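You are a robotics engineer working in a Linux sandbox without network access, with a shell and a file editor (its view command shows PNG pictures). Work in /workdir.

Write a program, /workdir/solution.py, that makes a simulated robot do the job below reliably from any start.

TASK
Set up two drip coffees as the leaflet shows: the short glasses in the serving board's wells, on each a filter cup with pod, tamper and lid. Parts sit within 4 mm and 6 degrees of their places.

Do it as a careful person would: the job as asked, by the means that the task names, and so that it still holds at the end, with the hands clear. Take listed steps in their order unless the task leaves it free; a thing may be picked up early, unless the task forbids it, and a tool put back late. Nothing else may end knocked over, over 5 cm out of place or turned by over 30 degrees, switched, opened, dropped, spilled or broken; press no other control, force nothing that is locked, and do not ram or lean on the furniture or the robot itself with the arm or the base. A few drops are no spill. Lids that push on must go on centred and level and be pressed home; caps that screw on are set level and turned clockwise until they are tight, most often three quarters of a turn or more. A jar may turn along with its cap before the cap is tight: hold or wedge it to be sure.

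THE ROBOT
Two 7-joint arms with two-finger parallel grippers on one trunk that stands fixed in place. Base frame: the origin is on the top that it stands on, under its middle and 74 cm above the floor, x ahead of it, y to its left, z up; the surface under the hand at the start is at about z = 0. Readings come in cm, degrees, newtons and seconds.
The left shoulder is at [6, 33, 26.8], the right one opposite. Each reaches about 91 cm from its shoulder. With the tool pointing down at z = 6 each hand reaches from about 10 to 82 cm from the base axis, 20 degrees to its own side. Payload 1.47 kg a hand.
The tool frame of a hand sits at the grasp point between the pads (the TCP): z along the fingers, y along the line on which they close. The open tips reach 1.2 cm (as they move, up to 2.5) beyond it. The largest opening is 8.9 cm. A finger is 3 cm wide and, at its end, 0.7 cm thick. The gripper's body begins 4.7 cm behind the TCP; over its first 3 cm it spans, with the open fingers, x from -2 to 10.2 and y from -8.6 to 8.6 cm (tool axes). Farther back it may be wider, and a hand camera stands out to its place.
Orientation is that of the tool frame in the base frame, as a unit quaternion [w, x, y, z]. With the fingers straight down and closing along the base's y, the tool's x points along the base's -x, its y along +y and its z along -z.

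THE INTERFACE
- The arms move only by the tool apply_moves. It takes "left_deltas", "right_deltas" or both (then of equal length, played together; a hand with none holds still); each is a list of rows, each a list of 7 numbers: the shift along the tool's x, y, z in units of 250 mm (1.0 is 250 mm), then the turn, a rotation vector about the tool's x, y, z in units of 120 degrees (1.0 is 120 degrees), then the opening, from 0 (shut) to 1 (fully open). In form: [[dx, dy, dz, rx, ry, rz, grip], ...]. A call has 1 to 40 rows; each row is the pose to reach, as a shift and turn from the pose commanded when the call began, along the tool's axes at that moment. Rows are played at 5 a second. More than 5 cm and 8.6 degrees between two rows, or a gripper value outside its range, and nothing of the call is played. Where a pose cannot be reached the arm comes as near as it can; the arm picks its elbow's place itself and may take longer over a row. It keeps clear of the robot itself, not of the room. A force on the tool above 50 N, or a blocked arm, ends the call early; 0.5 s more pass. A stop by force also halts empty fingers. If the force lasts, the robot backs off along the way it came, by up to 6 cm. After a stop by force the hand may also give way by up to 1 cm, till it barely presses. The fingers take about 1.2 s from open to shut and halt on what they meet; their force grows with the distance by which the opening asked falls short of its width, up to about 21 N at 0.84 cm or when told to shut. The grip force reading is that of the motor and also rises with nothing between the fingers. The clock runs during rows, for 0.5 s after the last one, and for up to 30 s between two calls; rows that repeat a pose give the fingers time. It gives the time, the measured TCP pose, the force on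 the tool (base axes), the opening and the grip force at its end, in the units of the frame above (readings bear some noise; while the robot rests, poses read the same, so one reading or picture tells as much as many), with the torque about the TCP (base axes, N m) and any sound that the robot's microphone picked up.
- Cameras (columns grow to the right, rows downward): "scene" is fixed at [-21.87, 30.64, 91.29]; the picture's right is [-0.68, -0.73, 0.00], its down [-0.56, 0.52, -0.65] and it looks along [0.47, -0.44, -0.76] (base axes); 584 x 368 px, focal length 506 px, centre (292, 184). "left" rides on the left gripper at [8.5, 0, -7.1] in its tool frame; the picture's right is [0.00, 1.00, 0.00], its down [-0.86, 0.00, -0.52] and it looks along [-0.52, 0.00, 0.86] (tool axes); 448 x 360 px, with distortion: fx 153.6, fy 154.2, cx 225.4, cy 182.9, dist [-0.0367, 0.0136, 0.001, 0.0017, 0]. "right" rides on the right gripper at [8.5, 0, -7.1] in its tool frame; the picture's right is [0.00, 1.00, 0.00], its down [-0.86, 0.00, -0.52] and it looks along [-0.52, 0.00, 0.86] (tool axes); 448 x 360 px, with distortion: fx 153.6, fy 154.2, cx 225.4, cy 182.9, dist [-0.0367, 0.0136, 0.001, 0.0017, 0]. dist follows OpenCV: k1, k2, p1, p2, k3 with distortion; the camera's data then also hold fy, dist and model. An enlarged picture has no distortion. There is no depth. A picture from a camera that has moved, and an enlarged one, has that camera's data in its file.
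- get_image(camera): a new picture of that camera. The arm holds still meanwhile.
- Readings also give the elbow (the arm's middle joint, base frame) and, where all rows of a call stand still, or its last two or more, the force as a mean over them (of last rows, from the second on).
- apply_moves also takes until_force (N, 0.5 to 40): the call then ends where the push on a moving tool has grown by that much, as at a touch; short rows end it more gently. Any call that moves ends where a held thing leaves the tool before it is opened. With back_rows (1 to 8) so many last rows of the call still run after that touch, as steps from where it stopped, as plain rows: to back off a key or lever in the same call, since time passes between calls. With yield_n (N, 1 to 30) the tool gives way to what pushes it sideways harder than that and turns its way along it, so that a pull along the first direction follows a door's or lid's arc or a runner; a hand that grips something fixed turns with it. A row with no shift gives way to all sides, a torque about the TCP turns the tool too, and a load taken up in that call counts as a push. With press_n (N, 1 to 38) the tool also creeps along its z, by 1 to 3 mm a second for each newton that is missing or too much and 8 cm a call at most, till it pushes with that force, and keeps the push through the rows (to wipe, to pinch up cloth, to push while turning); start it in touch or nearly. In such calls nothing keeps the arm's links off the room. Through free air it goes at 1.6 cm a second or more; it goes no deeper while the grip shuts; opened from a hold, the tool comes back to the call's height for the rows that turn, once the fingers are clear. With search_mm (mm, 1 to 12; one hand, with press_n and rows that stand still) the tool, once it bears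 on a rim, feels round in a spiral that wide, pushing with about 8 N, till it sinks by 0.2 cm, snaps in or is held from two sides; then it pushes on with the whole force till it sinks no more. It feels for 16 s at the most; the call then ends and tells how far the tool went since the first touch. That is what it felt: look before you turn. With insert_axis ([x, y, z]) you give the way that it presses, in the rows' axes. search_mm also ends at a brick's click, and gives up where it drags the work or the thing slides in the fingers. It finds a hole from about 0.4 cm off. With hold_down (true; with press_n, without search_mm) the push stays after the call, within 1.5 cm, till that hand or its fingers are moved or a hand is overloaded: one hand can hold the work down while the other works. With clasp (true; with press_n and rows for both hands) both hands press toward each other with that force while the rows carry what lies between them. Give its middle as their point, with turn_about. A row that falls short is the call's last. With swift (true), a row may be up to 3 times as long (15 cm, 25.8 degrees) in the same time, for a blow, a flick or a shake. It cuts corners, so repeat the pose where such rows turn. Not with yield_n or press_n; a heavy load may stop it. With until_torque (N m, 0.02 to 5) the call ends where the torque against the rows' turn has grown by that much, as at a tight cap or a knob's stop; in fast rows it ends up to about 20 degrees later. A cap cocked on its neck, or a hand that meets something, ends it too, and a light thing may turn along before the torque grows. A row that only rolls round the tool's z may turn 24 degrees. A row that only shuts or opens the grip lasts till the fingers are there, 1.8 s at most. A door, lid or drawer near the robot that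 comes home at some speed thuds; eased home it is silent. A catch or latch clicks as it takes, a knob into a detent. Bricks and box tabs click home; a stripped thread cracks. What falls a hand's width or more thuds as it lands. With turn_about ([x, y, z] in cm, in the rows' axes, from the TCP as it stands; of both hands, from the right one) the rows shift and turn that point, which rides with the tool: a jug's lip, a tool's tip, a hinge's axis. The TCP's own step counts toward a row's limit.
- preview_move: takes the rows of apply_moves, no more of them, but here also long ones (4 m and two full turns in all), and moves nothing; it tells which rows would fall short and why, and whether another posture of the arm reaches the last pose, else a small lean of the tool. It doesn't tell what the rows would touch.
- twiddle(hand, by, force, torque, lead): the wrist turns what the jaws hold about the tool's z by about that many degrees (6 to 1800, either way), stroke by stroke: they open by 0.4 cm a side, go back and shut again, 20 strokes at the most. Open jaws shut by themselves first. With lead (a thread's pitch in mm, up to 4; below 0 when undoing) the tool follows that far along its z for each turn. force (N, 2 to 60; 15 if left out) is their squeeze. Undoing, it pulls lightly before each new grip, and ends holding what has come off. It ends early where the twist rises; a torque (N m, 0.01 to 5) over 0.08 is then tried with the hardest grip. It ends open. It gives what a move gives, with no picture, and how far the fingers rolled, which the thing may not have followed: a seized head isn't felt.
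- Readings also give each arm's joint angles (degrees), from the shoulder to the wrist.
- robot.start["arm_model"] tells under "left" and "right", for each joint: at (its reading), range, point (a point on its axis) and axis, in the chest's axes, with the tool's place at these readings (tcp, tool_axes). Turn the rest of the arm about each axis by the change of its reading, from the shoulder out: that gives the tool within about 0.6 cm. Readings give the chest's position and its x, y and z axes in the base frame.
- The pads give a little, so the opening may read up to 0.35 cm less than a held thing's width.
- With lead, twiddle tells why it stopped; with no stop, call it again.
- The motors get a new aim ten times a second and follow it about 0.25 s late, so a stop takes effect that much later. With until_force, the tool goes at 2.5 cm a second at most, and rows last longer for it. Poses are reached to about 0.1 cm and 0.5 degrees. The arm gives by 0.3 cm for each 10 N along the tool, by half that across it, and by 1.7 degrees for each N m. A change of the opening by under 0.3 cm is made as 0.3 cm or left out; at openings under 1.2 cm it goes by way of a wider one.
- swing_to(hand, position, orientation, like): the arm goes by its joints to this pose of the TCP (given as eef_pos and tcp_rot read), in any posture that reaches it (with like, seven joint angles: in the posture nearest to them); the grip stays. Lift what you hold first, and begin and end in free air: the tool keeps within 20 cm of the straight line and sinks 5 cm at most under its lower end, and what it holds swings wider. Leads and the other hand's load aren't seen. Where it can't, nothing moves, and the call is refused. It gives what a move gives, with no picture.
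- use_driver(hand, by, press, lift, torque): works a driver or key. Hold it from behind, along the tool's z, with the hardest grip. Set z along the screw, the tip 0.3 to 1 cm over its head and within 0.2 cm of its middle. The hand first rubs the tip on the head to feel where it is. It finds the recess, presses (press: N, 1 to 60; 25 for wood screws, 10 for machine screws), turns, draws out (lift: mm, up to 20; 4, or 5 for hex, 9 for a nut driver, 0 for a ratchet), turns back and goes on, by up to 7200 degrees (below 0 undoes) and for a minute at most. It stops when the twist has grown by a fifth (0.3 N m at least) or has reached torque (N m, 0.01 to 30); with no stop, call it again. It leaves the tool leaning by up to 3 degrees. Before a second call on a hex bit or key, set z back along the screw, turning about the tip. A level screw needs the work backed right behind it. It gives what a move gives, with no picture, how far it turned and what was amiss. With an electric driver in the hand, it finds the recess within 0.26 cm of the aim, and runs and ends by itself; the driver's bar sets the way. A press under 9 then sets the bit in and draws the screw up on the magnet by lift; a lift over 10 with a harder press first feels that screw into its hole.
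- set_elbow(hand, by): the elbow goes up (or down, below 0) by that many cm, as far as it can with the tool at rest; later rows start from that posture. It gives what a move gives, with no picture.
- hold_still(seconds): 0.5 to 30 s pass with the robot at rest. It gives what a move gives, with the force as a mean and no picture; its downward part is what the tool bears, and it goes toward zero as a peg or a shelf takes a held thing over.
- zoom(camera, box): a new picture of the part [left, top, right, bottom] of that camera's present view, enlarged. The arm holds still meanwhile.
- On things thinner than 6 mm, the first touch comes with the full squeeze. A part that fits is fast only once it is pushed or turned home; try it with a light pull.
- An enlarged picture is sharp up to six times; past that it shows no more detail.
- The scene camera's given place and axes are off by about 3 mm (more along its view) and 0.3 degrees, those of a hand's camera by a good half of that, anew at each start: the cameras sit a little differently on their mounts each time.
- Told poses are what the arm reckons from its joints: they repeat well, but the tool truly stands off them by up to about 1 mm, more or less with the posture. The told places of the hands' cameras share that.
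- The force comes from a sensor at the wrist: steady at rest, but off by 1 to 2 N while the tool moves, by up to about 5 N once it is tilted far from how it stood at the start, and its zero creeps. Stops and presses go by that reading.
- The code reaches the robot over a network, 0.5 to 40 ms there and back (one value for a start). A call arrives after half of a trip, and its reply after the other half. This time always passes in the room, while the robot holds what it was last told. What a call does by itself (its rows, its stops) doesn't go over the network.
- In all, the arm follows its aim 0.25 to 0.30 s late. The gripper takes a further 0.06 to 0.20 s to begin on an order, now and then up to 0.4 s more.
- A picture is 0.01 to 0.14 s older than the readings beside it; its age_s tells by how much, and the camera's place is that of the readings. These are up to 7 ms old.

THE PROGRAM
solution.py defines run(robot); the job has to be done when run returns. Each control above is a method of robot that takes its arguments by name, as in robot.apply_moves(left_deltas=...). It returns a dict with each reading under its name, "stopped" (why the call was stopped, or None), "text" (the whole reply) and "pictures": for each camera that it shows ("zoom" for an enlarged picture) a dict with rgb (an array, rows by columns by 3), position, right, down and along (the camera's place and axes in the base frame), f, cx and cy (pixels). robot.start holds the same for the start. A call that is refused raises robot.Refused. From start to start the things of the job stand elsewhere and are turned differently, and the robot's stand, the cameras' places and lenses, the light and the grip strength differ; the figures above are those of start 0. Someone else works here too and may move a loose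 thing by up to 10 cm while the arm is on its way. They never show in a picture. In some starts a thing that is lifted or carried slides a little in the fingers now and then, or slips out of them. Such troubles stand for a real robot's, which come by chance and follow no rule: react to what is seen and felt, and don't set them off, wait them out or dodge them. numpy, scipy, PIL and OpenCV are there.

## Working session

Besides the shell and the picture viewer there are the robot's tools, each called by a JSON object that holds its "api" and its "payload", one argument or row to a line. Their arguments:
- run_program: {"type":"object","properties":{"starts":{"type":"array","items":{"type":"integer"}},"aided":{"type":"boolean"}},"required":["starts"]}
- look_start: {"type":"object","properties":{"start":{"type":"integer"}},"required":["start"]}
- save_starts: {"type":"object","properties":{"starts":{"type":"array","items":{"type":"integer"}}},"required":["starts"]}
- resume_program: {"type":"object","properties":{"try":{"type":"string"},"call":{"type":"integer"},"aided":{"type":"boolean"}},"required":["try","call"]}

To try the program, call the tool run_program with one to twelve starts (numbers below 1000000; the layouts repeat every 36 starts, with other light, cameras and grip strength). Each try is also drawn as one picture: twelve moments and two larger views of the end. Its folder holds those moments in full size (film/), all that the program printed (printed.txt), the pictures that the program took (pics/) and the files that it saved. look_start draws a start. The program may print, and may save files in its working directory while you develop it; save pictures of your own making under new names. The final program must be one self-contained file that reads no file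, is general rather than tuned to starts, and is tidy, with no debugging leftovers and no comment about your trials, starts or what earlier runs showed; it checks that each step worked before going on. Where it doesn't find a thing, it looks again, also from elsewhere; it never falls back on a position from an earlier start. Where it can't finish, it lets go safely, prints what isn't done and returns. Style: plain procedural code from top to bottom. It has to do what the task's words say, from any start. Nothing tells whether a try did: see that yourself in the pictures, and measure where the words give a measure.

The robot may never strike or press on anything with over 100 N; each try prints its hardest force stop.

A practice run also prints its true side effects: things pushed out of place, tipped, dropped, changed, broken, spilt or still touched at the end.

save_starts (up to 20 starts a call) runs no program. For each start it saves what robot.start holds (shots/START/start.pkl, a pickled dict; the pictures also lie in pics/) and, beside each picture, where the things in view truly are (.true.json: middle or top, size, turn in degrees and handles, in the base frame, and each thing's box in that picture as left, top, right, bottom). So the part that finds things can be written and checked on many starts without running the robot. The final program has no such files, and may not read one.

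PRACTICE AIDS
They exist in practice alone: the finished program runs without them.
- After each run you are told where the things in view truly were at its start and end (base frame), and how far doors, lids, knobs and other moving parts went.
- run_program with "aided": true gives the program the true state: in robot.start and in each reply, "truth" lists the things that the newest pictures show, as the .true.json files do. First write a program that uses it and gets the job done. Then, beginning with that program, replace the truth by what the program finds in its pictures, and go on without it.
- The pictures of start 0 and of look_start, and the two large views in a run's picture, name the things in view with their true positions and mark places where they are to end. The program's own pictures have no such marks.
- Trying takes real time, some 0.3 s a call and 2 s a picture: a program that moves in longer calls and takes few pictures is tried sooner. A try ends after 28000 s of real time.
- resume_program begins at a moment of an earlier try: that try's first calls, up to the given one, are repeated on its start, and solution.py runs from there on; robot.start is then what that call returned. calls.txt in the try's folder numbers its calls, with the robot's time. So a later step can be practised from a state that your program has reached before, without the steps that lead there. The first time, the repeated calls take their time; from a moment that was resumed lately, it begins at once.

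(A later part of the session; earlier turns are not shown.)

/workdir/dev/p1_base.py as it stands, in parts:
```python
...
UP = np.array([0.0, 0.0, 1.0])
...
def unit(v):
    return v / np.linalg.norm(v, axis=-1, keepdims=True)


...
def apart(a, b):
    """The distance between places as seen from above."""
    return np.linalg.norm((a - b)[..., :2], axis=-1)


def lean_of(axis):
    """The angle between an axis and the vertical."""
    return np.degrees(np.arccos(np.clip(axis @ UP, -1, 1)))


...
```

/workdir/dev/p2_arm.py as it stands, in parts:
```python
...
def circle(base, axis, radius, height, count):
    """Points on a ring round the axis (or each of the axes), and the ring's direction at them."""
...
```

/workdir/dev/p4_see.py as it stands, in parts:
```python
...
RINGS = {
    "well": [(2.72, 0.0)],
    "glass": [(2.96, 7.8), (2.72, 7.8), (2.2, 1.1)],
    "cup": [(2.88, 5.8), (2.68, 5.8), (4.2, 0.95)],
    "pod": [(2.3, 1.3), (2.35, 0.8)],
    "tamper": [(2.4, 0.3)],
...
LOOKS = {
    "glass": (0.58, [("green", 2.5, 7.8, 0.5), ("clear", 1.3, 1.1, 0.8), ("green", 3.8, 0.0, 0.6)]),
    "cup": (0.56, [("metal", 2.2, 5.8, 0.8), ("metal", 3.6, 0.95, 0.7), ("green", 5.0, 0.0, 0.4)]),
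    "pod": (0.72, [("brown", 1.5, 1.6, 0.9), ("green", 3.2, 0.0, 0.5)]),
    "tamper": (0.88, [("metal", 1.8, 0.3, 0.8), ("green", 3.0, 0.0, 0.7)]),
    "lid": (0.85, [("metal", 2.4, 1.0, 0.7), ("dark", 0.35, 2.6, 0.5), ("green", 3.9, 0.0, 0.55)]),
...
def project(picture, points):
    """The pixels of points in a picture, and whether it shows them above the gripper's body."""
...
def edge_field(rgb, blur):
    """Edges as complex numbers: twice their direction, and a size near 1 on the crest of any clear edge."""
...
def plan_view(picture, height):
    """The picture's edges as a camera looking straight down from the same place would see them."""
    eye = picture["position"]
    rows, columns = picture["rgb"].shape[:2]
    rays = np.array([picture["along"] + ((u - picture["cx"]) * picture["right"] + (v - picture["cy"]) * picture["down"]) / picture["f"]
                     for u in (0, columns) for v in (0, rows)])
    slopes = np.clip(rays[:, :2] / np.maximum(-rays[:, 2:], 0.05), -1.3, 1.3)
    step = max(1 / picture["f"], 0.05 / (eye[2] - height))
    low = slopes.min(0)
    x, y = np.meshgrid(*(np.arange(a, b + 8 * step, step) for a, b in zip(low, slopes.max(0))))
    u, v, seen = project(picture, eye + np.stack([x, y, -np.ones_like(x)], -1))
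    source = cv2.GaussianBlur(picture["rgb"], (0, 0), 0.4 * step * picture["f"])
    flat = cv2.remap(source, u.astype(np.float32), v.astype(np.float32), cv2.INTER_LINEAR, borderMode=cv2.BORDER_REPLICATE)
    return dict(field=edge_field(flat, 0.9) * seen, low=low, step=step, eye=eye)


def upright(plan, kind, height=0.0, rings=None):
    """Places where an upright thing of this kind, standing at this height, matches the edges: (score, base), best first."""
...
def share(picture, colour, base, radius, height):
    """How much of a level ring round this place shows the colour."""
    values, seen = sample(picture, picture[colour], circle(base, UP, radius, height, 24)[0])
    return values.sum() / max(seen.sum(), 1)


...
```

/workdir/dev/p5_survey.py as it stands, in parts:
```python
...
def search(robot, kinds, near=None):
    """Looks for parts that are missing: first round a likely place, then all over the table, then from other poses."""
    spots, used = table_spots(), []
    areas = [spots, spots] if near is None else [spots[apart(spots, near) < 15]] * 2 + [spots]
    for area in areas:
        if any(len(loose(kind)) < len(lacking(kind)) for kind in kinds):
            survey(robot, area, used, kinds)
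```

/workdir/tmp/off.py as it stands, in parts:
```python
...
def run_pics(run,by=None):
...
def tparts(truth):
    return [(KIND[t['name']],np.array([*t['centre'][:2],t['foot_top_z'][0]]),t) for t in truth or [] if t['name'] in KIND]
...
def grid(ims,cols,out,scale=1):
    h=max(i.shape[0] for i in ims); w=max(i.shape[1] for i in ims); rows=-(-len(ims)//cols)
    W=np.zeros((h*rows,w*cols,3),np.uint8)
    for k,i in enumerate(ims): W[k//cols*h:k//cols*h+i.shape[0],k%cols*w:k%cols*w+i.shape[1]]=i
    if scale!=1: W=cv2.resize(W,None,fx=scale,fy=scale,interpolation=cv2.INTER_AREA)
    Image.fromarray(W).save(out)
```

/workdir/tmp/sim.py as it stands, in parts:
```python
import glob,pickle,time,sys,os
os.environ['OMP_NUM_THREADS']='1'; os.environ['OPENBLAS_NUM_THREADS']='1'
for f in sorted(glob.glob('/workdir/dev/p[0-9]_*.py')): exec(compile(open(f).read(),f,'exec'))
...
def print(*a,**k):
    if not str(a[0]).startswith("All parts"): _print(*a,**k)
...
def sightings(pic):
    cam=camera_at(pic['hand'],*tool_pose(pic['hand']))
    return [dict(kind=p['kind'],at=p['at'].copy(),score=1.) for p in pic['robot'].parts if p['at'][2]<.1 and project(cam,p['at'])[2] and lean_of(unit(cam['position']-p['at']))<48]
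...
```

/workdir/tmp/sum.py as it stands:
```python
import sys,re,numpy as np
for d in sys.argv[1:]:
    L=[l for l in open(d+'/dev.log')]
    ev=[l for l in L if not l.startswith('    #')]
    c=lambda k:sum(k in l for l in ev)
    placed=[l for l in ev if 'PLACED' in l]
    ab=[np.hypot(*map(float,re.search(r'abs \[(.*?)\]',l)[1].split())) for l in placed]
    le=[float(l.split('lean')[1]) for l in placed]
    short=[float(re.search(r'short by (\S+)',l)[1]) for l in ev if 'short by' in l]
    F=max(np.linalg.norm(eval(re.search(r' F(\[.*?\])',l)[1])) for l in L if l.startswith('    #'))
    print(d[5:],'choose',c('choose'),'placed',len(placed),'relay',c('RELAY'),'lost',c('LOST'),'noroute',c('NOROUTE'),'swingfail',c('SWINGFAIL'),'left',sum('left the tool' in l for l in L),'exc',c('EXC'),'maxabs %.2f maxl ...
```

```bash
cd /workdir && for d in runs/014_*; do n=${d##*start}; cp $d/world.pkl tmp/world/$((n%36)).pkl; done; python3 tmp/sum.py runs/014_* | cut -c1-170; echo; grep -v '^    #' runs/014_start36/dev.log | tail -12 | cut -c1-230; echo;  grep -v '^    #' runs/014_start40/dev.log | head -24 | cut -c1-330
```

```text
014_start36 choose 18 placed 7 relay 0 lost 0 noroute 0 swingfail 0 left 0 exc 0 maxabs 0.23 maxlean 1.5 short -0.34..0.19 F 2 real time 400.90 cpu 44.43
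014_start37 choose 11 placed 10 relay 0 lost 1 noroute 0 swingfail 0 left 1 exc 0 maxabs 0.40 maxlean 2.0 short -0.27..0.10 F 2 real time 457.18 cpu 28.50
014_start39 choose 11 placed 12 relay 1 lost 0 noroute 6 swingfail 0 left 0 exc 0 maxabs 0.35 maxlean 6.5 short -0.22..0.44 F 2 real time 506.36 cpu 35.62
014_start40 choose 12 placed 0 relay 0 lost 0 noroute 1 swingfail 0 left 0 exc 0 maxabs 0.00 maxlean 0.0 short 0.00..0.00 F 1 real time 236.00 cpu 39.31
014_start41 choose 12 placed 1 relay 0 lost 0 noroute 0 swingfail 0 left 0 exc 0 maxabs 0.03 maxlean 0.1 short -0.07..-0.07 F 2 real time 293.08 cpu 33.67
014_start42 choose 18 placed 7 relay 0 lost 1 noroute 0 swingfail 0 left 1 exc 0 maxabs 0.14 maxlean 2.0 short -0.19..0.11 F 3 real time 436.24 cpu 45.36
014_start43 choose 11 placed 10 relay 0 lost 0 noroute 0 swingfail 0 left 0 exc 0 maxabs 0.23 maxlean 2.9 short -0.31..0.12 F 3 real time 393.58 cpu 24.53
014_start45 choose 11 placed 10 relay 0 lost 0 noroute 0 swingfail 0 left 0 exc 0 maxabs 0.28 maxlean 2.7 short -0.25..0.19 F 3 real time 424.58 cpu 26.57
014_start46 choose 2 placed 1 relay 0 lost 1 noroute 0 swingfail 0 left 1 exc 0 maxabs 0.03 maxlean 0.5 short -0.14..-0.14 F 2 real time 211.80 cpu 22.06
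014_start47 choose 11 placed 10 relay 0 lost 0 noroute 0 swingfail 0 left 0 exc 0 maxabs 0.18 maxlean 3.1 short -0.30..0.04 F 2 real time 406.09 cpu 24.63
014_start48 choose 10 placed 10 relay 0 lost 0 noroute 0 swingfail 0 left 0 exc 0 maxabs 0.15 maxlean 2.9 short -0.20..0.09 F 2 real time 439.86 cpu 27.17
014_start49 choose 22 placed 7 relay 0 lost 0 noroute 0 swingfail 0 left 0 exc 0 maxabs 0.16 maxlean 0.6 short -0.17..0.09 F 3 real time 590.41 cpu 63.29

[ 255.8] survey [('lid', [49.6, -28.8], 1.07), ('tamper', [41.2, 10.1], 0.96), ('lid', [45.5, -9.4], 0.98)]
[ 255.8] choose tamper 0.13 right [41.2  10.09  0.  ] 0 [ 51.  25.  -0. 106.  -0.  49.  13.]
[ 262.1] survey [('lid', [49.6, -28.8], 1.07), ('tamper', [41.2, 10.1], 0.97), ('lid', [45.4, -9.4], 1.04)]
[ 262.1] choose tamper 0.13 right [41.17 10.12  0.  ] 0 [ 51.  25.  -0. 106.  -0.  49.  13.]
[ 268.4] survey [('lid', [49.6, -28.8], 1.07), ('tamper', [41.2, 10.1], 0.98), ('lid', [45.4, -9.4], 1.0)]
[ 268.4] choose tamper 0.13 right [41.24 10.09  0.  ] 0 [ 51.  25.  -0. 106.  -0.  49.   6.]
[ 275.5] survey [('lid', [49.6, -28.8], 1.07), ('tamper', [41.2, 10.1], 0.98), ('lid', [45.5, -9.4], 1.0)]
[ 275.5] choose tamper 0.13 right [41.21 10.08  0.  ] 0 [ 51.  25.  -0. 106.  -0.  49.  13.]
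[ 281.7] survey [('lid', [49.6, -28.8], 1.07), ('tamper', [41.2, 10.1], 0.98), ('lid', [45.4, -9.4], 0.99)]
[ 281.7] choose tamper 0.12 right [41.24 10.12  0.  ] 0 [ 51.  25.  -0. 106.  -0.  49.   6.]
[ 292.1] END []
[ 292.1] real time 400.90 cpu 44.43

[  12.9] room {'at': array([50.81238456, -2.93091799,  0.        ]), 'yaw': np.float64(-44.547187205705015)} {'at': array([ 35.88759016, -44.39218713,  -0.        ]), 'yaw': np.float64(-51.047187205705015)} {'at': array([42.14205744, 22.4514049 ,  0.        ]), 'yaw': np.float64(40.15548020182341)}
[  52.0] NOROUTE right [-97. -72.  -1. 150.  -2.  90.   2.] [30. 24. -0. 73.  0. 72. -0.] [1.92 4.25]
[  52.0] survey [('glass', [70.2, 40.7], 0.97), ('pod', [61.7, 30.0], 1.04), ('tamper', [76.3, 20.7], 1.05), ('cup', [32.3, 32.2], 1.14), ('tamper', [49.1, 5.4], 1.03), ('glass', [10.3, 21.1], 0.86), ('lid', [17.0, 2.3], 1.04), ('lid', [26.8, 10.9], 1.03), ('pod', [29.1, -8.2], 0.99)]
[  78.5] survey [('glass', [10.3, 21.1], 0.86), ('cup', [32.3, 32.1], 1.19), ('lid', [16.8, 2.6], 0.99), ('lid', [26.3, 11.1], 0.73), ('tamper', [76.3, 20.5], 1.02), ('pod', [28.9, -8.2], 1.03), ('cup', [52.8, 52.2], 1.21), ('glass', [70.0, 40.6], 0.75), ('pod', [61.4, 29.9], 1.09), ('tamper', [49.1, 5.9], 1.04)]
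[  78.5] choose glass 1.01 left [70.01 40.58  0.  ] 0 [-7. 38.  0. 74. -0. 68.  1.]
[  87.3] survey [('glass', [10.3, 21.1], 0.86), ('cup', [32.3, 32.1], 1.19), ('lid', [16.8, 2.6], 0.99), ('lid', [26.3, 11.1], 0.73), ('pod', [28.9, -8.2], 1.03), ('tamper', [49.1, 5.9], 1.04), ('glass', [70.2, 40.8], 1.13), ('cup', [53.1, 52.3], 1.13), ('pod', [61.7, 30.1], 1.04), ('tamper', [76.3, 20.9], 1.0)]
[  87.3] choose glass 1.00 left [70.23 40.8   0.  ] 0 [-7. 39.  0. 73. -0. 69.  1.]
[  93.0] survey [('glass', [10.3, 21.1], 0.86), ('cup', [32.3, 32.1], 1.19), ('lid', [16.8, 2.6], 0.99), ('lid', [26.3, 11.1], 0.73), ('pod', [28.9, -8.2], 1.03), ('tamper', [49.1, 5.9], 1.04), ('glass', [70.2, 40.8], 1.12), ('cup', [53.1, 52.3], 1.16), ('pod', [61.7, 30.0], 1.04), ('tamper', [76.3, 20.8], 1.0)]
[  93.0] choose glass 1.00 left [70.21 40.78  0.  ] 0 [-7. 38.  0. 73. -0. 69.  1.]
[  98.8] survey [('glass', [10.3, 21.1], 0.86), ('cup', [32.3, 32.1], 1.19), ('lid', [16.8, 2.6], 0.99), ('lid', [26.3, 11.1], 0.73), ('pod', [28.9, -8.2], 1.03), ('tamper', [49.1, 5.9], 1.04), ('glass', [70.2, 40.8], 1.1), ('cup', [53.2, 52.3], 1.17), ('pod', [61.7, 30.0], 1.04), ('tamper', [76.3, 20.8], 1.01)]
[  98.8] choose glass 1.00 left [70.21 40.81  0.  ] 0 [-7. 38.  0. 73. -0. 69.  1.]
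[ 103.8] survey [('glass', [10.3, 21.1], 0.86), ('cup', [32.3, 32.1], 1.19), ('lid', [16.8, 2.6], 0.99), ('lid', [26.3, 11.1], 0.73), ('pod', [28.9, -8.2], 1.03), ('tamper', [49.1, 5.9], 1.04), ('glass', [70.2, 40.8], 1.09), ('cup', [53.1, 52.3], 1.14), ('pod', [61.7, 30.0], 1.04), ('tamper', [76.3, 20.8], 1.02)]
[ 103.8] choose glass 1.00 left [70.23 40.85  0.  ] 0 [-7. 39.  0. 73. -0. 69.  1.]
[ 109.4] survey [('glass', [10.3, 21.1], 0.86), ('cup', [32.3, 32.1], 1.19), ('lid', [16.8, 2.6], 0.99), ('lid', [26.3, 11.1], 0.73), ('pod', [28.9, -8.2], 1.03), ('tamper', [49.1, 5.9], 1.04), ('glass', [70.2, 40.8], 1.15), ('cup', [53.1, 52.3], 1.14), ('pod', [61.7, 30.0], 1.01), ('tamper', [76.3, 20.8], 1.0)]
[ 109.4] choose glass 1.00 left [70.21 40.8   0.  ] 0 [-7. 38.  0. 73. -0. 69.  1.]
[ 115.1] survey [('glass', [10.3, 21.1], 0.86), ('cup', [32.3, 32.1], 1.19), ('lid', [16.8, 2.6], 0.99), ('lid', [26.3, 11.1], 0.73), ('pod', [28.9, -8.2], 1.03), ('tamper', [49.1, 5.9], 1.04), ('glass', [70.2, 40.8], 1.11), ('cup', [53.2, 52.3], 1.14), ('pod', [61.7, 30.0], 1.03), ('tamper', [76.3, 20.8], 1.04)]
[ 115.1] choose glass 1.00 left [70.2  40.81  0.  ] 0 [-7. 38.  0. 73. -0. 69.  1.]
[ 120.9] survey [('glass', [10.3, 21.1], 0.86), ('cup', [32.3, 32.1], 1.19), ('lid', [16.8, 2.6], 0.99), ('lid', [26.3, 11.1], 0.73), ('pod', [28.9, -8.2], 1.03), ('tamper', [49.1, 5.9], 1.04), ('glass', [70.2, 40.8], 1.08), ('cup', [53.1, 52.4], 1.09), ('pod', [61.7, 30.1], 1.06), ('tamper', [76.2, 20.8], 0.97)]
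[ 120.9] choose glass 1.00 left [70.21 40.8   0.  ] 0 [-7. 38.  0. 73. -0. 69.  1.]
[ 127.4] survey [('glass', [10.3, 21.1], 0.86), ('cup', [32.3, 32.1], 1.19), ('lid', [16.8, 2.6], 0.99), ('lid', [26.3, 11.1], 0.73), ('pod', [28.9, -8.2], 1.03), ('tamper', [49.1, 5.9], 1.04), ('glass', [70.2, 40.8], 1.15), ('cup', [53.2, 52.3], 1.11), ('pod', [61.7, 30.1], 1.03), ('tamper', [76.3, 20.8], 1.02)]
[ 127.4] choose glass 1.00 left [70.23 40.82  0.  ] 0 [-7. 39.  0. 73. -0. 69.  1.]
[ 133.8] survey [('glass', [10.3, 21.1], 0.86), ('cup', [32.3, 32.1], 1.19), ('lid', [16.8, 2.6], 0.99), ('lid', [26.3, 11.1], 0.73), ('pod', [28.9, -8.2], 1.03), ('tamper', [49.1, 5.9], 1.04), ('glass', [70.2, 40.8], 1.12), ('cup', [53.1, 52.3], 1.14), ('pod', [61.7, 30.0], 1.05), ('tamper', [76.2, 20.8], 1.0)]
[ 133.8] choose glass 1.00 left [70.23 40.79  0.  ] 0 [-7. 39.  0. 73. -0. 69.  1.]
[ 139.5] survey [('glass', [10.3, 21.1], 0.86), ('cup', [32.3, 32.1], 1.19), ('lid', [16.8, 2.6], 0.99), ('lid', [26.3, 11.1], 0.73), ('pod', [28.9, -8.2], 1.03), ('tamper', [49.1, 5.9], 1.04), ('glass', [70.2, 40.8], 1.14), ('cup', [53.1, 52.3], 1.16), ('pod', [61.7, 30.1], 1.03), ('tamper', [76.3, 20.8], 1.01)]
```

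```bash
cd /workdir && cat tmp/off.py | head -50; python3 - <<'EOF'
import json
for n in (36,40,41,42,49):
    P=json.load(open(f'/workdir/runs/014_start{n}/pics.json'))
    print(n,[(p['n'],p['hand'][0]) for p in P if 'pick' in p['by'][:3]][-12:])
EOF
```

```text
import json,glob,numpy as np,cv2,pickle,os,sys
from PIL import Image
for f in sorted(glob.glob('/workdir/dev/p[0-9]_*.py')): exec(open(f).read())
def dbg(*a): pass
KIND={'short glass':'glass','filter cup':'cup','coffee pod':'pod','coffee tamper':'tamper','filter lid':'lid'}
def loadpic(base):
    p=json.load(open(base+'.json')); 
    for k in ('position','right','down','along'): p[k]=np.array(p[k])
    p['rgb']=np.array(Image.open(base+'.png').convert('RGB')); return p
class Fake:
    def __init__(s,p): s.p=p
    def zoom(s,**k): return {'pictures':{'zoom':s.p}}
def run_pics(run,by=None):
    L=json.load(open(f'{run}/pics.json'))
    for h in HANDS: ARMS.setdefault(h,{})['lens']=loadpic(f'{run}/pics/000_{h}')
    files=sorted(glob.glob(f'{run}/pics/*_zoom.png'),key=lambda f:int(os.path.basename(f).split('_')[0]))
    for x,f in zip(L,files):
        if by and not set(by)&set(x['by']): continue
        base=f[:-4]; x['call']=os.path.basename(base)[:-5]
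        x['file']=base+'.png'
        yield x,take(Fake(loadpic(base)),x['hand'])
def tparts(truth):
    return [(KIND[t['name']],np.array([*t['centre'][:2],t['foot_top_z'][0]]),t) for t in truth or [] if t['name'] in KIND]
def draw(p,rings,base,axis,col=(255,0,0),im=None):
    im=p['rgb'].copy() if im is None else im
    for r,z in rings:
        u,v,s=project(p,circle(base,axis,r,z,48)[0])
        for a,b in zip(u[s],v[s]): im[int(b+.5),int(a+.5)]=col; im[min(int(b+.5)+1,im.shape[0]-1),int(a+.5)]=col; im[int(b+.5),min(int(a+.5)+1,im.shape[1]-1)]=col
    return im
def grid(ims,cols,out,scale=1):
    h=max(i.shape[0] for i in ims); w=max(i.shape[1] for i in ims); rows=-(-len(ims)//cols)
    W=np.zeros((h*rows,w*cols,3),np.uint8)
    for k,i in enumerate(ims): W[k//cols*h:k//cols*h+i.shape[0],k%cols*w:k%cols*w+i.shape[1]]=i
    if scale!=1: W=cv2.resize(W,None,fx=scale,fy=scale,interpolation=cv2.INTER_AREA)
    Image.fromarray(W).save(out)
36 [(55, 'l'), (61, 'r'), (67, 'r'), (73, 'r'), (79, 'r'), (85, 'r'), (91, 'r'), (97, 'r'), (103, 'r'), (109, 'r'), (115, 'r'), (121, 'r')]
40 [(60, 'l'), (65, 'l'), (70, 'l'), (75, 'l'), (80, 'l'), (85, 'l'), (90, 'l'), (95, 'l'), (100, 'l'), (105, 'l'), (110, 'l'), (115, 'l')]
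41 [(38, 'l'), (44, 'r'), (49, 'r'), (54, 'r'), (59, 'r'), (64, 'r'), (69, 'r'), (74, 'r'), (79, 'r'), (84, 'r'), (89, 'r'), (94, 'r')]
42 [(76, 'l'), (82, 'r'), (87, 'r'), (92, 'r'), (97, 'r'), (102, 'r'), (107, 'r'), (112, 'r'), (117, 'r'), (122, 'r'), (127, 'r'), (132, 'r')]
49 [(102, 'l'), (108, 'r'), (113, 'r'), (118, 'r'), (123, 'r'), (128, 'r'), (133, 'r'), (138, 'r'), (143, 'r'), (148, 'r'), (153, 'r'), (158, 'r')]
```

```bash
cd /workdir && cat > tmp/q4.py <<'EOF'
exec(open('/workdir/tmp/off.py').read())
np.set_printoptions(precision=2,suppress=True)
ims=[]
for run,n,kind in ((36,121,'tamper'),(40,115,'glass'),(41,94,'glass'),(42,132,'tamper'),(49,158,'tamper')):
    for x,p in run_pics(f'runs/014_start{run}',['pick']):
        if x['n']!=n: continue
        plan=plan_view(p,0.0); usual,probes=LOOKS[kind]
        for score,at in upright(plan,kind)[:2]:
            print(run,kind,'%.2f'%(score/usual),at,'whole',project(p,circle(at,UP,*RINGS[kind][0],24)[0])[2].mean(),[(c,round(share(p,c,at,r,z),2),l) for c,r,z,l in probes])
        print('  sight',[(s['kind'],s['at'][:2],round(s['score'],2)) for s in sightings(p)],'truth',[(k,a[:2]) for k,a,_ in tparts(x['truth']) if k==kind])
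        im=p['rgb'].copy(); ims.append(im); m=im.copy(); m[~p['green']]//=3; ims.append(m)
grid(ims,4,'tmp/m.png',0.6)
EOF
python3 tmp/q4.py
```

```text
36 tamper 0.59 [41.28 10.03  0.  ] whole 1.0 [('metal', np.float64(1.0), 0.8), ('green', np.float64(1.0), 0.7)]
36 tamper 0.47 [29.21  1.15  0.  ] whole 1.0 [('metal', np.float64(1.0), 0.8), ('green', np.float64(0.0), 0.7)]
  sight [] truth [('tamper', array([41.5, 10. ])), ('tamper', array([31.5,  2.7]))]
40 glass 0.64 [70.4  40.73  0.  ] whole 1.0 [('green', np.float64(0.88), 0.5), ('clear', np.float64(1.0), 0.8), ('green', np.float64(1.0), 0.6)]
40 glass 0.43 [61.61 48.96  0.  ] whole 0.7083333333333334 [('green', np.float64(0.35), 0.5), ('clear', np.float64(1.0), 0.8), ('green', np.float64(1.0), 0.6)]
  sight [('pod', array([61.87, 30.11]), 0.77)] truth [('glass', array([70.4, 40.7])), ('glass', array([10.1, 21. ]))]
41 glass 0.68 [ 37.04 -20.54   0.  ] whole 1.0 [('green', np.float64(0.83), 0.5), ('clear', np.float64(1.0), 0.8), ('green', np.float64(1.0), 0.6)]
41 glass 0.47 [ 39.84 -31.17   0.  ] whole 0.5416666666666666 [('green', np.float64(1.0), 0.5), ('clear', np.float64(0.0), 0.8), ('green', np.float64(1.0), 0.6)]
  sight [('pod', array([ 39.83, -31.18]), 0.81)] truth [('glass', array([33.8,  5.5])), ('glass', array([ 37.2, -20.6]))]
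42 tamper 0.69 [24.5  19.56  0.  ] whole 1.0 [('metal', np.float64(1.0), 0.8), ('green', np.float64(1.0), 0.7)]
42 tamper 0.27 [9.92 7.31 0.  ] whole 0.625 [('metal', np.float64(1.0), 0.8), ('green', np.float64(0.4), 0.7)]
  sight [('tamper', array([24.5 , 19.56]), 0.69)] truth [('tamper', array([24.5, 19.8])), ('tamper', array([ 33.3, -12.7]))]
49 tamper 0.60 [ 18.78 -29.27   0.  ] whole 1.0 [('metal', np.float64(0.96), 0.8), ('green', np.float64(0.92), 0.7)]
49 tamper 0.20 [ 20.49 -24.43   0.  ] whole 1.0 [('metal', np.float64(0.0), 0.8), ('green', np.float64(0.88), 0.7)]
  sight [] truth [('tamper', array([ 26.4, -11.7])), ('tamper', array([ 18.8, -29.3]))]
```

View /workdir/tmp/m.png

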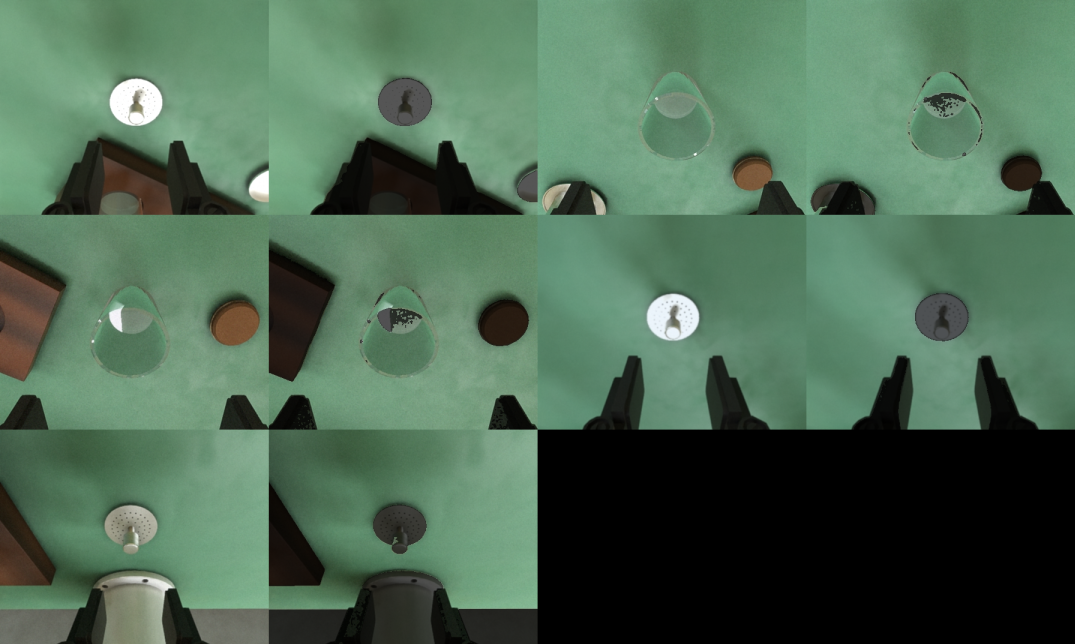

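```bash
cd /workdir && cat > tmp/d6.py <<'EOF'
import os; os.environ['OMP_NUM_THREADS']='1'
exec(open('/workdir/tmp/off.py').read())
import collections,random
cv2.setNumThreads(1)
np.set_printoptions(precision=2,suppress=True,linewidth=200)
src=open('/workdir/dev/p4_see.py').read()
def variant(minstep,blur,w):
    s=src.replace('0.05 / (eye[2] - height)',f'{minstep} / (eye[2] - height)').replace('edge_field(flat, 0.9)',f'edge_field(flat, {blur})')
    g=dict(globals()); exec(s,g); return g
V={v:variant(*v) for v in eval(sys.argv[1])}
res=collections.defaultdict(list); fp=collections.defaultdict(list)
random.seed(0)
for run in sys.argv[2:]:
    L=[(x,p) for x,p in run_pics(run,['pick','survey']) if x['by'][:2]==['take','survey'] or x['by'][:3]==['take','take_of','pick']]
    seen=set()
    for x,p in L:
        key=tuple(np.round(np.array(x['tcp'])/3))+(round(p['cx']),round(p['cy'])) if 'survey' in x['by'] else tuple(np.round(np.array(x['tcp'])/3))
        if key in seen: continue
        seen.add(key)
        where='survey' if 'survey' in x['by'] else 'pick'
        T=[(k,a) for k,a,t in tparts(x['truth']) if a[2]<.2 and t['tilt']<3]
        for v,g in V.items():
            plan=g['plan_view'](p,0.0)
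            for kind,(usual,probes) in LOOKS.items():
                U=g['upright'](plan,kind)
                for k,a in T:
                    if k!=kind or not project(p,circle(a,UP,*RINGS[kind][0],24)[0])[2].all(): continue
                    if where=='pick' and apart(a,np.array(x['tcp']))>4: continue
                    if lean_of(unit(p['position']-a))>42: continue
                    sc=max([s for s,at in U if apart(at,a)<.8],default=0)
                    res[v,where,kind].append(sc)
                for s,at in U:
                    if all(apart(at,a)>.8 for k,a,_ in tparts(x['truth']) if k==kind) and project(p,circle(at,UP,*RINGS[kind][0],24)[0])[2].mean()>.65 and all(share(p,c,at,r,z)>=l for c,r,z,l in probes): fp[v,kind].append(round(s,2))
for kind in LOOKS:
    for v in V:
        print(kind,v,*[f"{w} n{len(res[v,w,kind])} {np.percentile(res[v,w,kind],[0,5,20,50])}" for w in ('survey','pick')],'fp',sorted(fp[v,kind])[::-1][:6])
EOF
(python3 tmp/d6.py '[(0.05,0.9,1),(0.08,0.9,1)]' runs/014_* > tmp/a.txt & python3 tmp/d6.py '[(0.11,0.9,1),(0.08,1.2,1)]' runs/014_* > tmp/b.txt; wait; cat tmp/a.txt tmp/b.txt | sort)
```

```text
cup (0.05, 0.9, 1) survey n42 [0.47 0.51 0.58 0.62] pick n20 [0.46 0.49 0.52 0.6 ] fp [0.28, 0.26, 0.25, 0.25, 0.24, 0.24]
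cup (0.08, 0.9, 1) survey n42 [0.47 0.51 0.58 0.62] pick n20 [0.47 0.5  0.52 0.61] fp [0.28, 0.26, 0.25, 0.25, 0.24, 0.24]
cup (0.08, 1.2, 1) survey n42 [0.46 0.51 0.55 0.6 ] pick n20 [0.47 0.47 0.5  0.58] fp [0.28, 0.27, 0.25, 0.24, 0.24, 0.23]
cup (0.11, 0.9, 1) survey n42 [0.48 0.53 0.58 0.63] pick n20 [0.52 0.52 0.54 0.6 ] fp [0.29, 0.28, 0.27, 0.25, 0.25, 0.25]
glass (0.05, 0.9, 1) survey n45 [0.43 0.46 0.51 0.56] pick n24 [0.37 0.38 0.46 0.5 ] fp [0.4, 0.31, 0.3, 0.3, 0.3, 0.29]
glass (0.08, 0.9, 1) survey n45 [0.43 0.46 0.51 0.56] pick n24 [0.41 0.42 0.49 0.52] fp [0.4, 0.31, 0.3, 0.3, 0.3, 0.29]
glass (0.08, 1.2, 1) survey n45 [0.41 0.43 0.47 0.52] pick n24 [0.4  0.42 0.46 0.5 ] fp [0.35, 0.32, 0.29, 0.28, 0.28, 0.28]
glass (0.11, 0.9, 1) survey n45 [0.43 0.47 0.5  0.55] pick n24 [0.42 0.45 0.49 0.53] fp [0.41, 0.33, 0.32, 0.31, 0.31, 0.31]
lid (0.05, 0.9, 1) survey n64 [0.78 0.84 0.87 0.89] pick n13 [0.71 0.75 0.81 0.88] fp [0.4, 0.4, 0.32, 0.31, 0.31, 0.3]
lid (0.08, 0.9, 1) survey n64 [0.78 0.84 0.87 0.89] pick n13 [0.69 0.76 0.83 0.89] fp [0.39, 0.39, 0.33, 0.32, 0.31, 0.3]
lid (0.08, 1.2, 1) survey n64 [0.8  0.85 0.88 0.9 ] pick n13 [0.72 0.78 0.84 0.88] fp [0.35, 0.32, 0.32, 0.3, 0.3, 0.29]
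lid (0.11, 0.9, 1) survey n64 [0.81 0.85 0.87 0.89] pick n13 [0.76 0.8  0.86 0.87] fp [0.38, 0.35, 0.33, 0.32, 0.32, 0.32]
pod (0.05, 0.9, 1) survey n67 [0.63 0.67 0.7  0.73] pick n18 [0.51 0.55 0.57 0.62] fp [0.49, 0.33, 0.33, 0.33, 0.32, 0.32]
pod (0.08, 0.9, 1) survey n67 [0.63 0.67 0.7  0.73] pick n18 [0.6  0.62 0.64 0.68] fp [0.49, 0.33, 0.33, 0.33, 0.32, 0.32]
pod (0.08, 1.2, 1) survey n67 [0.59 0.63 0.69 0.73] pick n18 [0.6  0.6  0.61 0.67] fp [0.49, 0.32, 0.32, 0.32, 0.32, 0.3]
pod (0.11, 0.9, 1) survey n67 [0.62 0.68 0.72 0.75] pick n18 [0.65 0.66 0.67 0.72] fp [0.5, 0.34, 0.34, 0.33, 0.33, 0.33]
tamper (0.05, 0.9, 1) survey n72 [0.74 0.8  0.85 0.88] pick n19 [0.53 0.56 0.6  0.85] fp [0.35, 0.35, 0.29, 0.28, 0.27, 0.21]
tamper (0.08, 0.9, 1) survey n72 [0.74 0.8  0.85 0.88] pick n19 [0.61 0.64 0.71 0.86] fp [0.38, 0.35, 0.35, 0.32, 0.29, 0.28]
tamper (0.08, 1.2, 1) survey n72 [0.78 0.82 0.87 0.9 ] pick n19 [0.63 0.68 0.76 0.87] fp [0.39, 0.33, 0.31, 0.28]
tamper (0.11, 0.9, 1) survey n72 [0.77 0.82 0.86 0.88] pick n19 [0.64 0.73 0.78 0.87] fp [0.39, 0.34, 0.31, 0.31, 0.29, 0.21]
```

```bash
cd /workdir && grep -v '^    #' runs/014_start42/dev.log | grep -A9 -B3 LOST | cut -c1-200;  grep -B3 'left the tool' runs/014_start42/dev.log | cut -c1-200; echo ==46; grep -B5 -A4 'left the tool' runs/014_start46/dev.log | cut -c1-220; echo ==37; grep -B4 -A4 'left the tool' runs/014_start37/dev.log | cut -c1-220; grep -B12 PLACED runs/014_start37/dev.log | grep -B12 'abs.*0\.[34]' | grep -v '^    #' | cut -c1-200
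```

```text
[ 314.1] survey [('lid', [52.7, -22.4], 1.08), ('tamper', [24.5, 19.6], 0.98), ('lid', [46.8, 6.1], 0.99)]
[ 314.1] choose tamper 0.04 right [24.45 19.63  0.  ] 0 [ 71.  25.  -0. 106.   0.  49.   3.]
[ 319.8]   see tamper pick pic 133 moved [0.03 0.12 0.41] lean 1.36 match 0.66 err [0.05, -0.09, 0.36]t0
[ 324.6] LOST tamper [24.52 19.68  9.91] False
[ 324.6]    TRUTH scene [('tamper', [24.5, 20.3, 1.5], 0)]
[ 324.6]    TRUTH right [('tamper', [24.5, 20.3, 1.5], 0)]
[ 334.2] END []
[ 334.2] real time 436.24 cpu 45.36
[ 319.8]   see tamper pick pic 133 moved [0.03 0.12 0.41] lean 1.36 match 0.66 err [0.05, -0.09, 0.36]t0
    #291 apply r [24.54, 19.77, 4.03] q[68, 31, 2, 107, -2, 42, 4] F[0.4, -0.1, -0.8] op3.96 0.1N  
    #292 apply r [24.53, 19.75, 3.99] q[68, 31, 2, 107, -2, 41, 4] F[0.3, 0.2, -0.7] op1.36 28.0N  
    #293 apply r [24.52, 19.68, 9.91] q[68, 25, 3, 106, -2, 49, 4] F[0.3, 0.1, -0.8] op0.0 19.9N stopped in row 4 (right hand): the held thing left the tool; the commanded pose is now the 
==46
    #73 swing r [38.15, 16.95, 16.63] q[56, 27, 2, 91, -1, 62, -2] F[0.2, -0.1, -0.1] op8.4 0.1N  
    #75 apply r [38.22, 16.71, 10.18] q[56, 31, 2, 96, -2, 53, -2] F[0.1, -0.4, -0.4] op8.4 0.0N  
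[  84.2]   see glass pick pic 40 moved [ 0.03 -0.02  0.04] lean 0.32 match 0.47 err [-0.04, 0.16, 0.04]t0
    #77 apply r [38.17, 16.8, 7.26] q[55, 34, 2, 96, -2, 50, -2] F[0.2, 0.0, 0.0] op8.4 0.1N  
    #78 apply r [38.17, 16.8, 7.29] q[55, 34, 2, 96, -1, 50, -2] F[0.0, -0.1, 0.2] op5.88 27.0N  
    #79 apply r [38.15, 16.79, 16.65] q[55, 27, 3, 91, -1, 62, -2] F[0.0, -0.2, -0.1] op4.08 1.3N stopped in row 7 (right hand): the held thing left the tool; the commanded pose is now the 
[  90.4] LOST glass [38.15 16.79 16.65] False
[  90.4]    TRUTH scene [('glass', [36.3, 8.4, 2.8], 86), ('lid', [45.5, 5.4, 1.5], 0)]
[  90.4]    TRUTH right [('glass', [36.3, 8.4, 2.8], 86), ('lid', [45.5, 5.4, 1.5], 0)]
    #83 apply r [38.15, 16.78, 16.63] q[55, 27, 3, 91, -1, 62, -2] F[0.0, -0.4, -0.3] op8.4 0.1N  
==37
    #119 apply l [8.19, -7.58, 8.22] q[82, 2, 5, 141, 0, 37, 12] F[0.2, 0.1, 0.5] op8.4 0.1N  
[ 138.1]   see cup pick pic 51 moved [-0.01  0.03 -0.1 ] lean 0.20 match 0.77 err [-0.01, 0.1, -0.1]t0
    #121 apply l [8.19, -7.64, 5.32] q[82, 7, 5, 142, -1, 31, 13] F[0.3, 0.3, 0.3] op8.4 0.1N  
    #122 apply l [8.19, -7.64, 5.35] q[82, 7, 5, 142, -1, 31, 13] F[0.3, 0.7, 1.5] op5.85 27.6N  
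    #123 apply l [8.25, -7.69, 12.5] q[81, -3, 6, 139, 1, 44, 11] F[0.5, -0.4, -0.1] op1.51 1.6N stopped in row 5 (left hand): the held thing left the tool; the commanded pose is now the  
[ 144.3] LOST cup [ 8.25 -7.69 12.5 ] False
[ 144.3]    TRUTH scene [('cup', [6.8, -7.0, 2.9], 0)]
[ 144.3]    TRUTH left [('cup', [6.8, -7.0, 2.9], 0)]
    #127 apply l [8.25, -7.67, 12.45] q[81, -3, 6, 139, 0, 44, 11] F[0.3, -0.2, 0.1] op8.48 0.0N  
[ 176.5]   see glass set_in pic 59 moved [-0.05  0.06 -0.23] lean 0.17 match 0.67 err [-0.08, 0.15, -0.23]t0
[ 179.0]   see cup check_grip pic 60 moved [-0.02  0.05 -0.01] lean 0.36 match 0.58 err [0.03, 0.11, -0.15]t0
[ 179.0]    grip [ 0.01 -0.05  5.51] tilt 0.00
[ 182.8]    lowered, short by 0.09 off [ 0.05 -0.05]
[ 186.7]   see cup set_in pic 61 moved [-0.12  0.03  0.16] lean 0.40 match 0.77 err [-0.08, 0.17, -0.06]t0
[ 186.7] PLACED cup rel [-0.12  0.03  0.16] abs [-0.04  0.06] lean 0.40
--
[ 287.3]   see cup set_in pic 83 moved [ 0.06 -0.18  0.09] lean 0.04 match 0.75 err [0.13, -0.1, 0.09]t0
[ 289.8]   see tamper check_grip pic 84 moved [ 0.01 -0.05 -0.24] lean 6.04 match 0.44 err [-0.0, -0.23, -0.29]t0
[ 289.8]    grip [-0.16  0.21  4.23] tilt 6.02
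[ 298.1]    lowered, short by -0.24 off [0.03 0.05]
[ 302.8]   see tamper set_in pic 85 moved [0.35 0.19 0.04] lean 1.87 match 0.63 err [0.21, -0.07, 0.08]t0
[ 302.8] PLACED tamper rel [0.35 0.19 0.04] abs [0.31 0.25] lean 1.87
```

```bash
cd /workdir && grep -v '^    #' runs/014_start39/dev.log | grep -B1 -A1 'NOROUTE\|RELAY' | cut -c1-160; grep -v '^    #' runs/014_start39/dev.log | tail -48 | head -44| cut -c1-160
```

```text
[ 152.4]    grip [-1.06 -0.05  5.09] tilt -12.00
[ 152.4] NOROUTE right [ 84.   2.   3. 136.  14.  34. -51.] [ 55. -56.  -1. 171.   1.  53.  -5.] [1.8 3.1]
[ 152.4]   see cup check_grip pic 57 moved [-0.02 -0.01 -0.05] lean 0.30 match 0.62 err [-0.06, 0.07, 0.09]t0
[ 152.4]    grip [-1.07 -0.07  5.14] tilt -12.00
[ 152.4] NOROUTE right [ 84.   2.   3. 136.  14.  34. -51.] [ 69. -42.   6. 162.  -8.  53.  63.] [1.8  3.81]
[ 152.4]   see cup check_grip pic 58 moved [-0.01  0.02  0.  ] lean 0.35 match 0.64 err [-0.06, 0.08, -0.01]t0
[ 152.4]    grip [-1.05 -0.06  5.14] tilt -12.00
[ 152.4] NOROUTE right [ 84.   2.   3. 136.  14.  34. -51.] [ 72. -29.   6. 154. -11.  55.  91.] [1.8  3.54]
[ 152.4]   see cup check_grip pic 59 moved [ 0.01 -0.02  0.  ] lean 0.29 match 0.64 err [-0.06, 0.07, -0.0]t0
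[ 152.4]    grip [-1.07 -0.07  5.13] tilt -12.00
[ 152.4] NOROUTE right [ 84.   2.   3. 136.  14.  34. -51.] [ 64. -52.   3. 169.  -4.  53.  31.] [1.8  3.81]
[ 152.4]   see cup check_grip pic 60 moved [-0.01 -0.02 -0.02] lean 0.49 match 0.64 err [-0.06, 0.06, -0.02]t0
[ 152.4]    grip [-1.08 -0.09  5.15] tilt -12.00
[ 152.4] NOROUTE right [ 84.   2.   3. 136.  14.  34. -51.] [ 66.  -3.   3. 127.  -7.  65. 148.] [1.8  3.81]
[ 152.4] NOROUTE right [ 84.   2.   3. 136.  14.  34. -51.] [ 77.   2.   0. 140.  -1.  26.   3.] [1.8  2.92]
[ 160.1] RELAY [12. 16.  0.] 4.60
[ 161.4]   see cup check_grip pic 61 moved [0.06 0.05 0.08] lean 0.57 match 0.66 err [-0.09, -0.01, 0.08]t0
[ 271.4]   see cup set_in pic 83 moved [ 0.35 -0.06  0.27] lean 0.19 match 0.76 err [0.23, -0.09, 0.27]t0
[ 273.9]   see tamper check_grip pic 84 moved [-0.03  0.   -0.02] lean 3.28 match 0.41 err [0.28, -0.08, 0.16]t0
[ 273.9]    grip [-0.13 -0.1   3.83] tilt 0.00
[ 281.9]    lowered, short by -0.14 off [-0.03 -0.01]
[ 286.0]   see tamper set_in pic 85 moved [ 0.04 -0.08  0.1 ] lean 0.21 match 0.71 err [0.17, -0.07, 0.33]t0
[ 286.0] PLACED tamper rel [ 0.04 -0.08  0.1 ] abs [-0.01 -0.1 ] lean 0.21
[ 286.0] choose tamper 0.07 left [ 27.08 -28.65   0.  ] 0 [71. 43. -0. 76.  0. 61.  4.]
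[ 292.1]   see tamper pick pic 87 moved [ 0.07 -0.08  0.18] lean 1.56 match 0.69 err [0.17, -0.2, 0.13]t0
[ 297.3]   see tamper check_grip pic 88 moved [0.1  0.08 0.17] lean 3.18 match 0.42 err [0.25, -0.06, 0.19]t0
[ 297.3]    grip [-0.04 -0.13  3.82] tilt 0.00
[ 300.6]   see cup set_in pic 89 moved [0.28 0.03 0.26] lean 0.18 match 0.74 err [0.16, -0.09, 0.26]t0
[ 303.1]   see tamper check_grip pic 90 moved [-0.    0.02  0.01] lean 2.86 match 0.40 err [0.16, -0.13, 0.14]t1
[ 303.1]    grip [-0.06 -0.13  3.82] tilt 0.00
[ 311.1]    lowered, short by -0.11 off [ 0.07 -0.07]
[ 315.5]   see tamper set_in pic 91 moved [ 0.12 -0.28  0.06] lean 0.23 match 0.70 err [0.17, -0.07, 0.27]t0
[ 315.5] PLACED tamper rel [ 0.12 -0.28  0.06] abs [ 0.04 -0.15] lean 0.23
[ 315.5] choose lid 0.03 left [29.12 16.1   0.  ] 0 [ 36. -24.  -0. 163.  -0.  41.  -1.]
[ 320.7]   see lid pick pic 93 moved [ 0.02 -0.04  0.12] lean 0.82 match 0.69 err [0.22, -0.02, 0.12]t0
[ 325.5]   see lid check_grip pic 94 moved [0.02 0.12 0.12] lean 1.51 match 0.55 err [0.23, -0.07, 0.15]t0
[ 325.5]    grip [-0.06 -0.11  4.08] tilt 0.00
[ 328.9]   see cup set_in pic 95 moved [ 0.36 -0.11  0.35] lean 0.21 match 0.75 err [0.13, -0.15, 0.35]t0
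[ 332.1]   see lid check_grip pic 96 moved [ 0.    0.02 -0.  ] lean 0.95 match 0.52 err [0.24, -0.14, 0.13]t0
[ 332.1]    grip [-0.07 -0.12  4.08] tilt 0.00
[ 336.5]    lowered, short by -0.13 off [-0.02  0.02]
[ 340.1]   see lid set_in pic 97 moved [-0.04  0.01 -0.07] lean 0.95 match 0.75 err [0.17, -0.12, 0.22]t0
[ 340.1] PLACED lid rel [-0.04  0.01 -0.07] abs [-0.09 -0.01] lean 0.95
[ 340.1] choose lid 0.43 right [ 57.28 -19.73   0.  ] 0 [ 15.  20.  -0. 113.   0.  47.  -0.]
[ 350.4]   see lid pick pic 99 moved [-0.06 -0.02 -0.03] lean 1.00 match 0.69 err [0.13, -0.04, -0.03]t0
[ 355.2]   see lid check_grip pic 100 moved [-0.04 -0.   -0.08] lean 1.44 match 0.55 err [0.11, 0.02, -0.04]t0
[ 355.2]    grip [-0.04 -0.01  4.28] tilt 0.00
[ 358.3]   see cup set_in pic 101 moved [0.14 0.14 0.19] lean 0.15 match 0.69 err [-0.08, 0.11, 0.19]t0
[ 360.8]   see lid check_grip pic 102 moved [-0.    0.04 -0.09] lean 3.21 match 0.52 err [0.02, 0.12, -0.08]t0
[ 360.8]    grip [ 0.   -0.01  4.37] tilt 0.00
[ 364.6]    lowered, short by 0.23 off [ 0.03 -0.07]
[ 368.2]   see lid set_in pic 103 moved [-0.04 -0.3   0.39] lean 6.06 match 0.60 err [-0.05, 0.15, 0.12]t7
[ 368.2] PLACED lid rel [-0.04 -0.3   0.39] abs [-0.12 -0.18] lean 6.06
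[ 375.7]   see lid check_grip pic 104 moved [-0.09 -0.25 -0.24] lean 3.10 match 0.51 err [-0.01, 0.03, -0.17]t7
[ 375.7]    grip [-0.26 -0.06  4.61] tilt 0.00
[ 379.9]    lowered, short by -0.22 off [-0.   -0.01]
[ 383.8]   see lid set_in pic 105 moved [ 0.14  0.22 -0.06] lean 2.43 match 0.64 err [-0.0, 0.08, 0.07]t0
[ 383.8] PLACED lid rel [ 0.14  0.22 -0.06] abs [0.06 0.34] lean 2.43
[ 391.4]   see lid check_grip pic 106 moved [ 0.06  0.11 -0.16] lean 2.94 match 0.56 err [-0.02, 0.1, -0.07]t0
[ 391.4]    grip [-0.14 -0.02  4.78] tilt 0.00
[ 394.4]    lowered, short by 0.44 off [0.02 0.02]
```

```bash
cd /workdir && cat > tmp/err.py <<'EOF'
import json,sys,re,collections,numpy as np
from scipy.spatial.transform import Rotation
np.set_printoptions(precision=2,suppress=True,linewidth=200)
R=collections.defaultdict(list); Z=collections.defaultdict(list); rows=[]
for d in sys.argv[1:]:
    P={p['n']:p for p in json.load(open(d+'/pics.json'))}
    tgt=held=None
    for l in open(d+'/dev.log'):
        m=re.search(r'see (\w+) (\w+) pic (\d+) .* err (\[.*?\])t',l)
        if m:
            p=P[int(m[3])]; e=np.array(eval(m[4])); w,x,y,z=p['rot']; A=Rotation.from_quat([x,y,z,w]).as_matrix()
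            yy=A[:,1]*[1,1,0]; yy/=np.linalg.norm(yy); F=np.array([np.cross(yy,[0,0,-1]),yy,[0,0,1]]); e=F@e
            tilt=np.degrees(np.arccos(-A[2,2]))
            Z[d,p['hand'],m[1],m[2]].append(e)
            if m[2]=='check_grip': held=(m[1],e,tilt)
            elif m[2]=='set_in' and p['load']: tgt=e
        m=re.search(r'short by (\S+) off \[(.*?)\]',l)
        if m and tgt is not None:
            off=F[:2,:2]@np.array(list(map(float,m[2].split())))
            R[held[0]].append([*(held[1]-tgt),float(m[1]),*off,held[2]]); rows.append((d[5:],held[0],held[1]-tgt,float(m[1]),off)); tgt=None
for k,v in R.items():
    v=np.array(v); print(k,len(v),'mean',v.mean(0),'sd',v.std(0),'max',np.abs(v).max(0))
print('per view: mean and sd of error (x,y,z) after removing each camera\'s mean')
cam=collections.defaultdict(list)
for (d,h,k,f),v in Z.items(): cam[d,h]+=v
cam={k:np.mean(v,0) for k,v in cam.items()}
print('camera sd',np.std(list(cam.values()),0),'mean',np.mean(list(cam.values()),0))
W=collections.defaultdict(list)
for (d,h,k,f),v in Z.items(): W[k,f]+=list(np.array(v)-cam[d,h])
for k in sorted(W): print(k,len(W[k]),np.mean(W[k],0),np.std(W[k],0))
EOF
python3 tmp/err.py runs/013_* runs/014_*
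```

```text
glass 44 mean [ 0.03 -0.02 -0.15 -0.13  0.03  0.01  5.01] sd [0.09 0.07 0.08 0.08 0.05 0.03 9.79] max [ 0.32  0.16  0.32  0.28  0.13  0.06 34.92]
cup 42 mean [ 0.06 -0.01  0.03  0.06  0.03  0.     nan] sd [0.04 0.05 0.06 0.06 0.04 0.03  nan] max [0.17 0.13 0.17 0.18 0.1  0.07  nan]
pod 42 mean [ 0.03 -0.   -0.09  0.    0.01  0.01  1.89] sd [0.06 0.04 0.06 0.06 0.03 0.04 4.04] max [ 0.16  0.11  0.22  0.19  0.09  0.12 12.16]
tamper 39 mean [-0.05  0.   -0.2  -0.19  0.04 -0.    1.73] sd [0.11 0.06 0.13 0.12 0.04 0.04 3.95] max [ 0.28  0.13  0.47  0.42  0.13  0.1  12.26]
lid 37 mean [-0.   -0.   -0.18 -0.08  0.01  0.01   nan] sd [0.05 0.06 0.05 0.12 0.03 0.04  nan] max [0.14 0.15 0.29 0.47 0.07 0.13  nan]
per view: mean and sd of error (x,y,z) after removing each camera's mean
camera sd [0.14 0.16 0.2 ] mean [ 0.02 -0.01  0.07]
('cup', 'check_grip') 91 [ 0.04 -0.   -0.02] [0.05 0.07 0.05]
('cup', 'pick') 44 [ 0.04 -0.    0.01] [0.06 0.08 0.04]
('cup', 'set_in') 160 [-0.02 -0.    0.06] [0.05 0.07 0.05]
('glass', 'check_grip') 90 [-0.    0.01 -0.06] [0.07 0.07 0.05]
('glass', 'pick') 47 [-0.12  0.08 -0.06] [0.6  1.24 0.05]
('glass', 'set_in') 86 [-0.01  0.   -0.04] [0.06 0.07 0.04]
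('lid', 'check_grip') 76 [-0.02 -0.   -0.11] [0.05 0.07 0.04]
('lid', 'pick') 37 [ 0.11 -0.08 -0.09] [0.8  0.56 0.03]
('lid', 'set_in') 38 [ 0.   -0.01  0.08] [0.07 0.08 0.11]
('pod', 'check_grip') 86 [ 0.01 -0.   -0.03] [0.05 0.05 0.04]
('pod', 'pick') 43 [0.15 0.01 0.17] [0.06 0.06 0.05]
('pod', 'set_in') 42 [-0.02 -0.    0.31] [0.06 0.07 0.04]
('tamper', 'check_grip') 89 [-0.04 -0.01 -0.09] [0.1  0.07 0.11]
('tamper', 'pick') 47 [ 0.04  0.   -0.07] [0.06 0.07 0.05]
('tamper', 'set_in') 39 [-0.02  0.    0.04] [0.06 0.06 0.06]
('well', 'set_in') 44 [-0.02  0.02  0.09] [0.08 0.08 0.05]/workdir/tmp/err.py:13: RuntimeWarning: invalid value encountered in arccos
  tilt=np.degrees(np.arccos(-A[2,2]))
```

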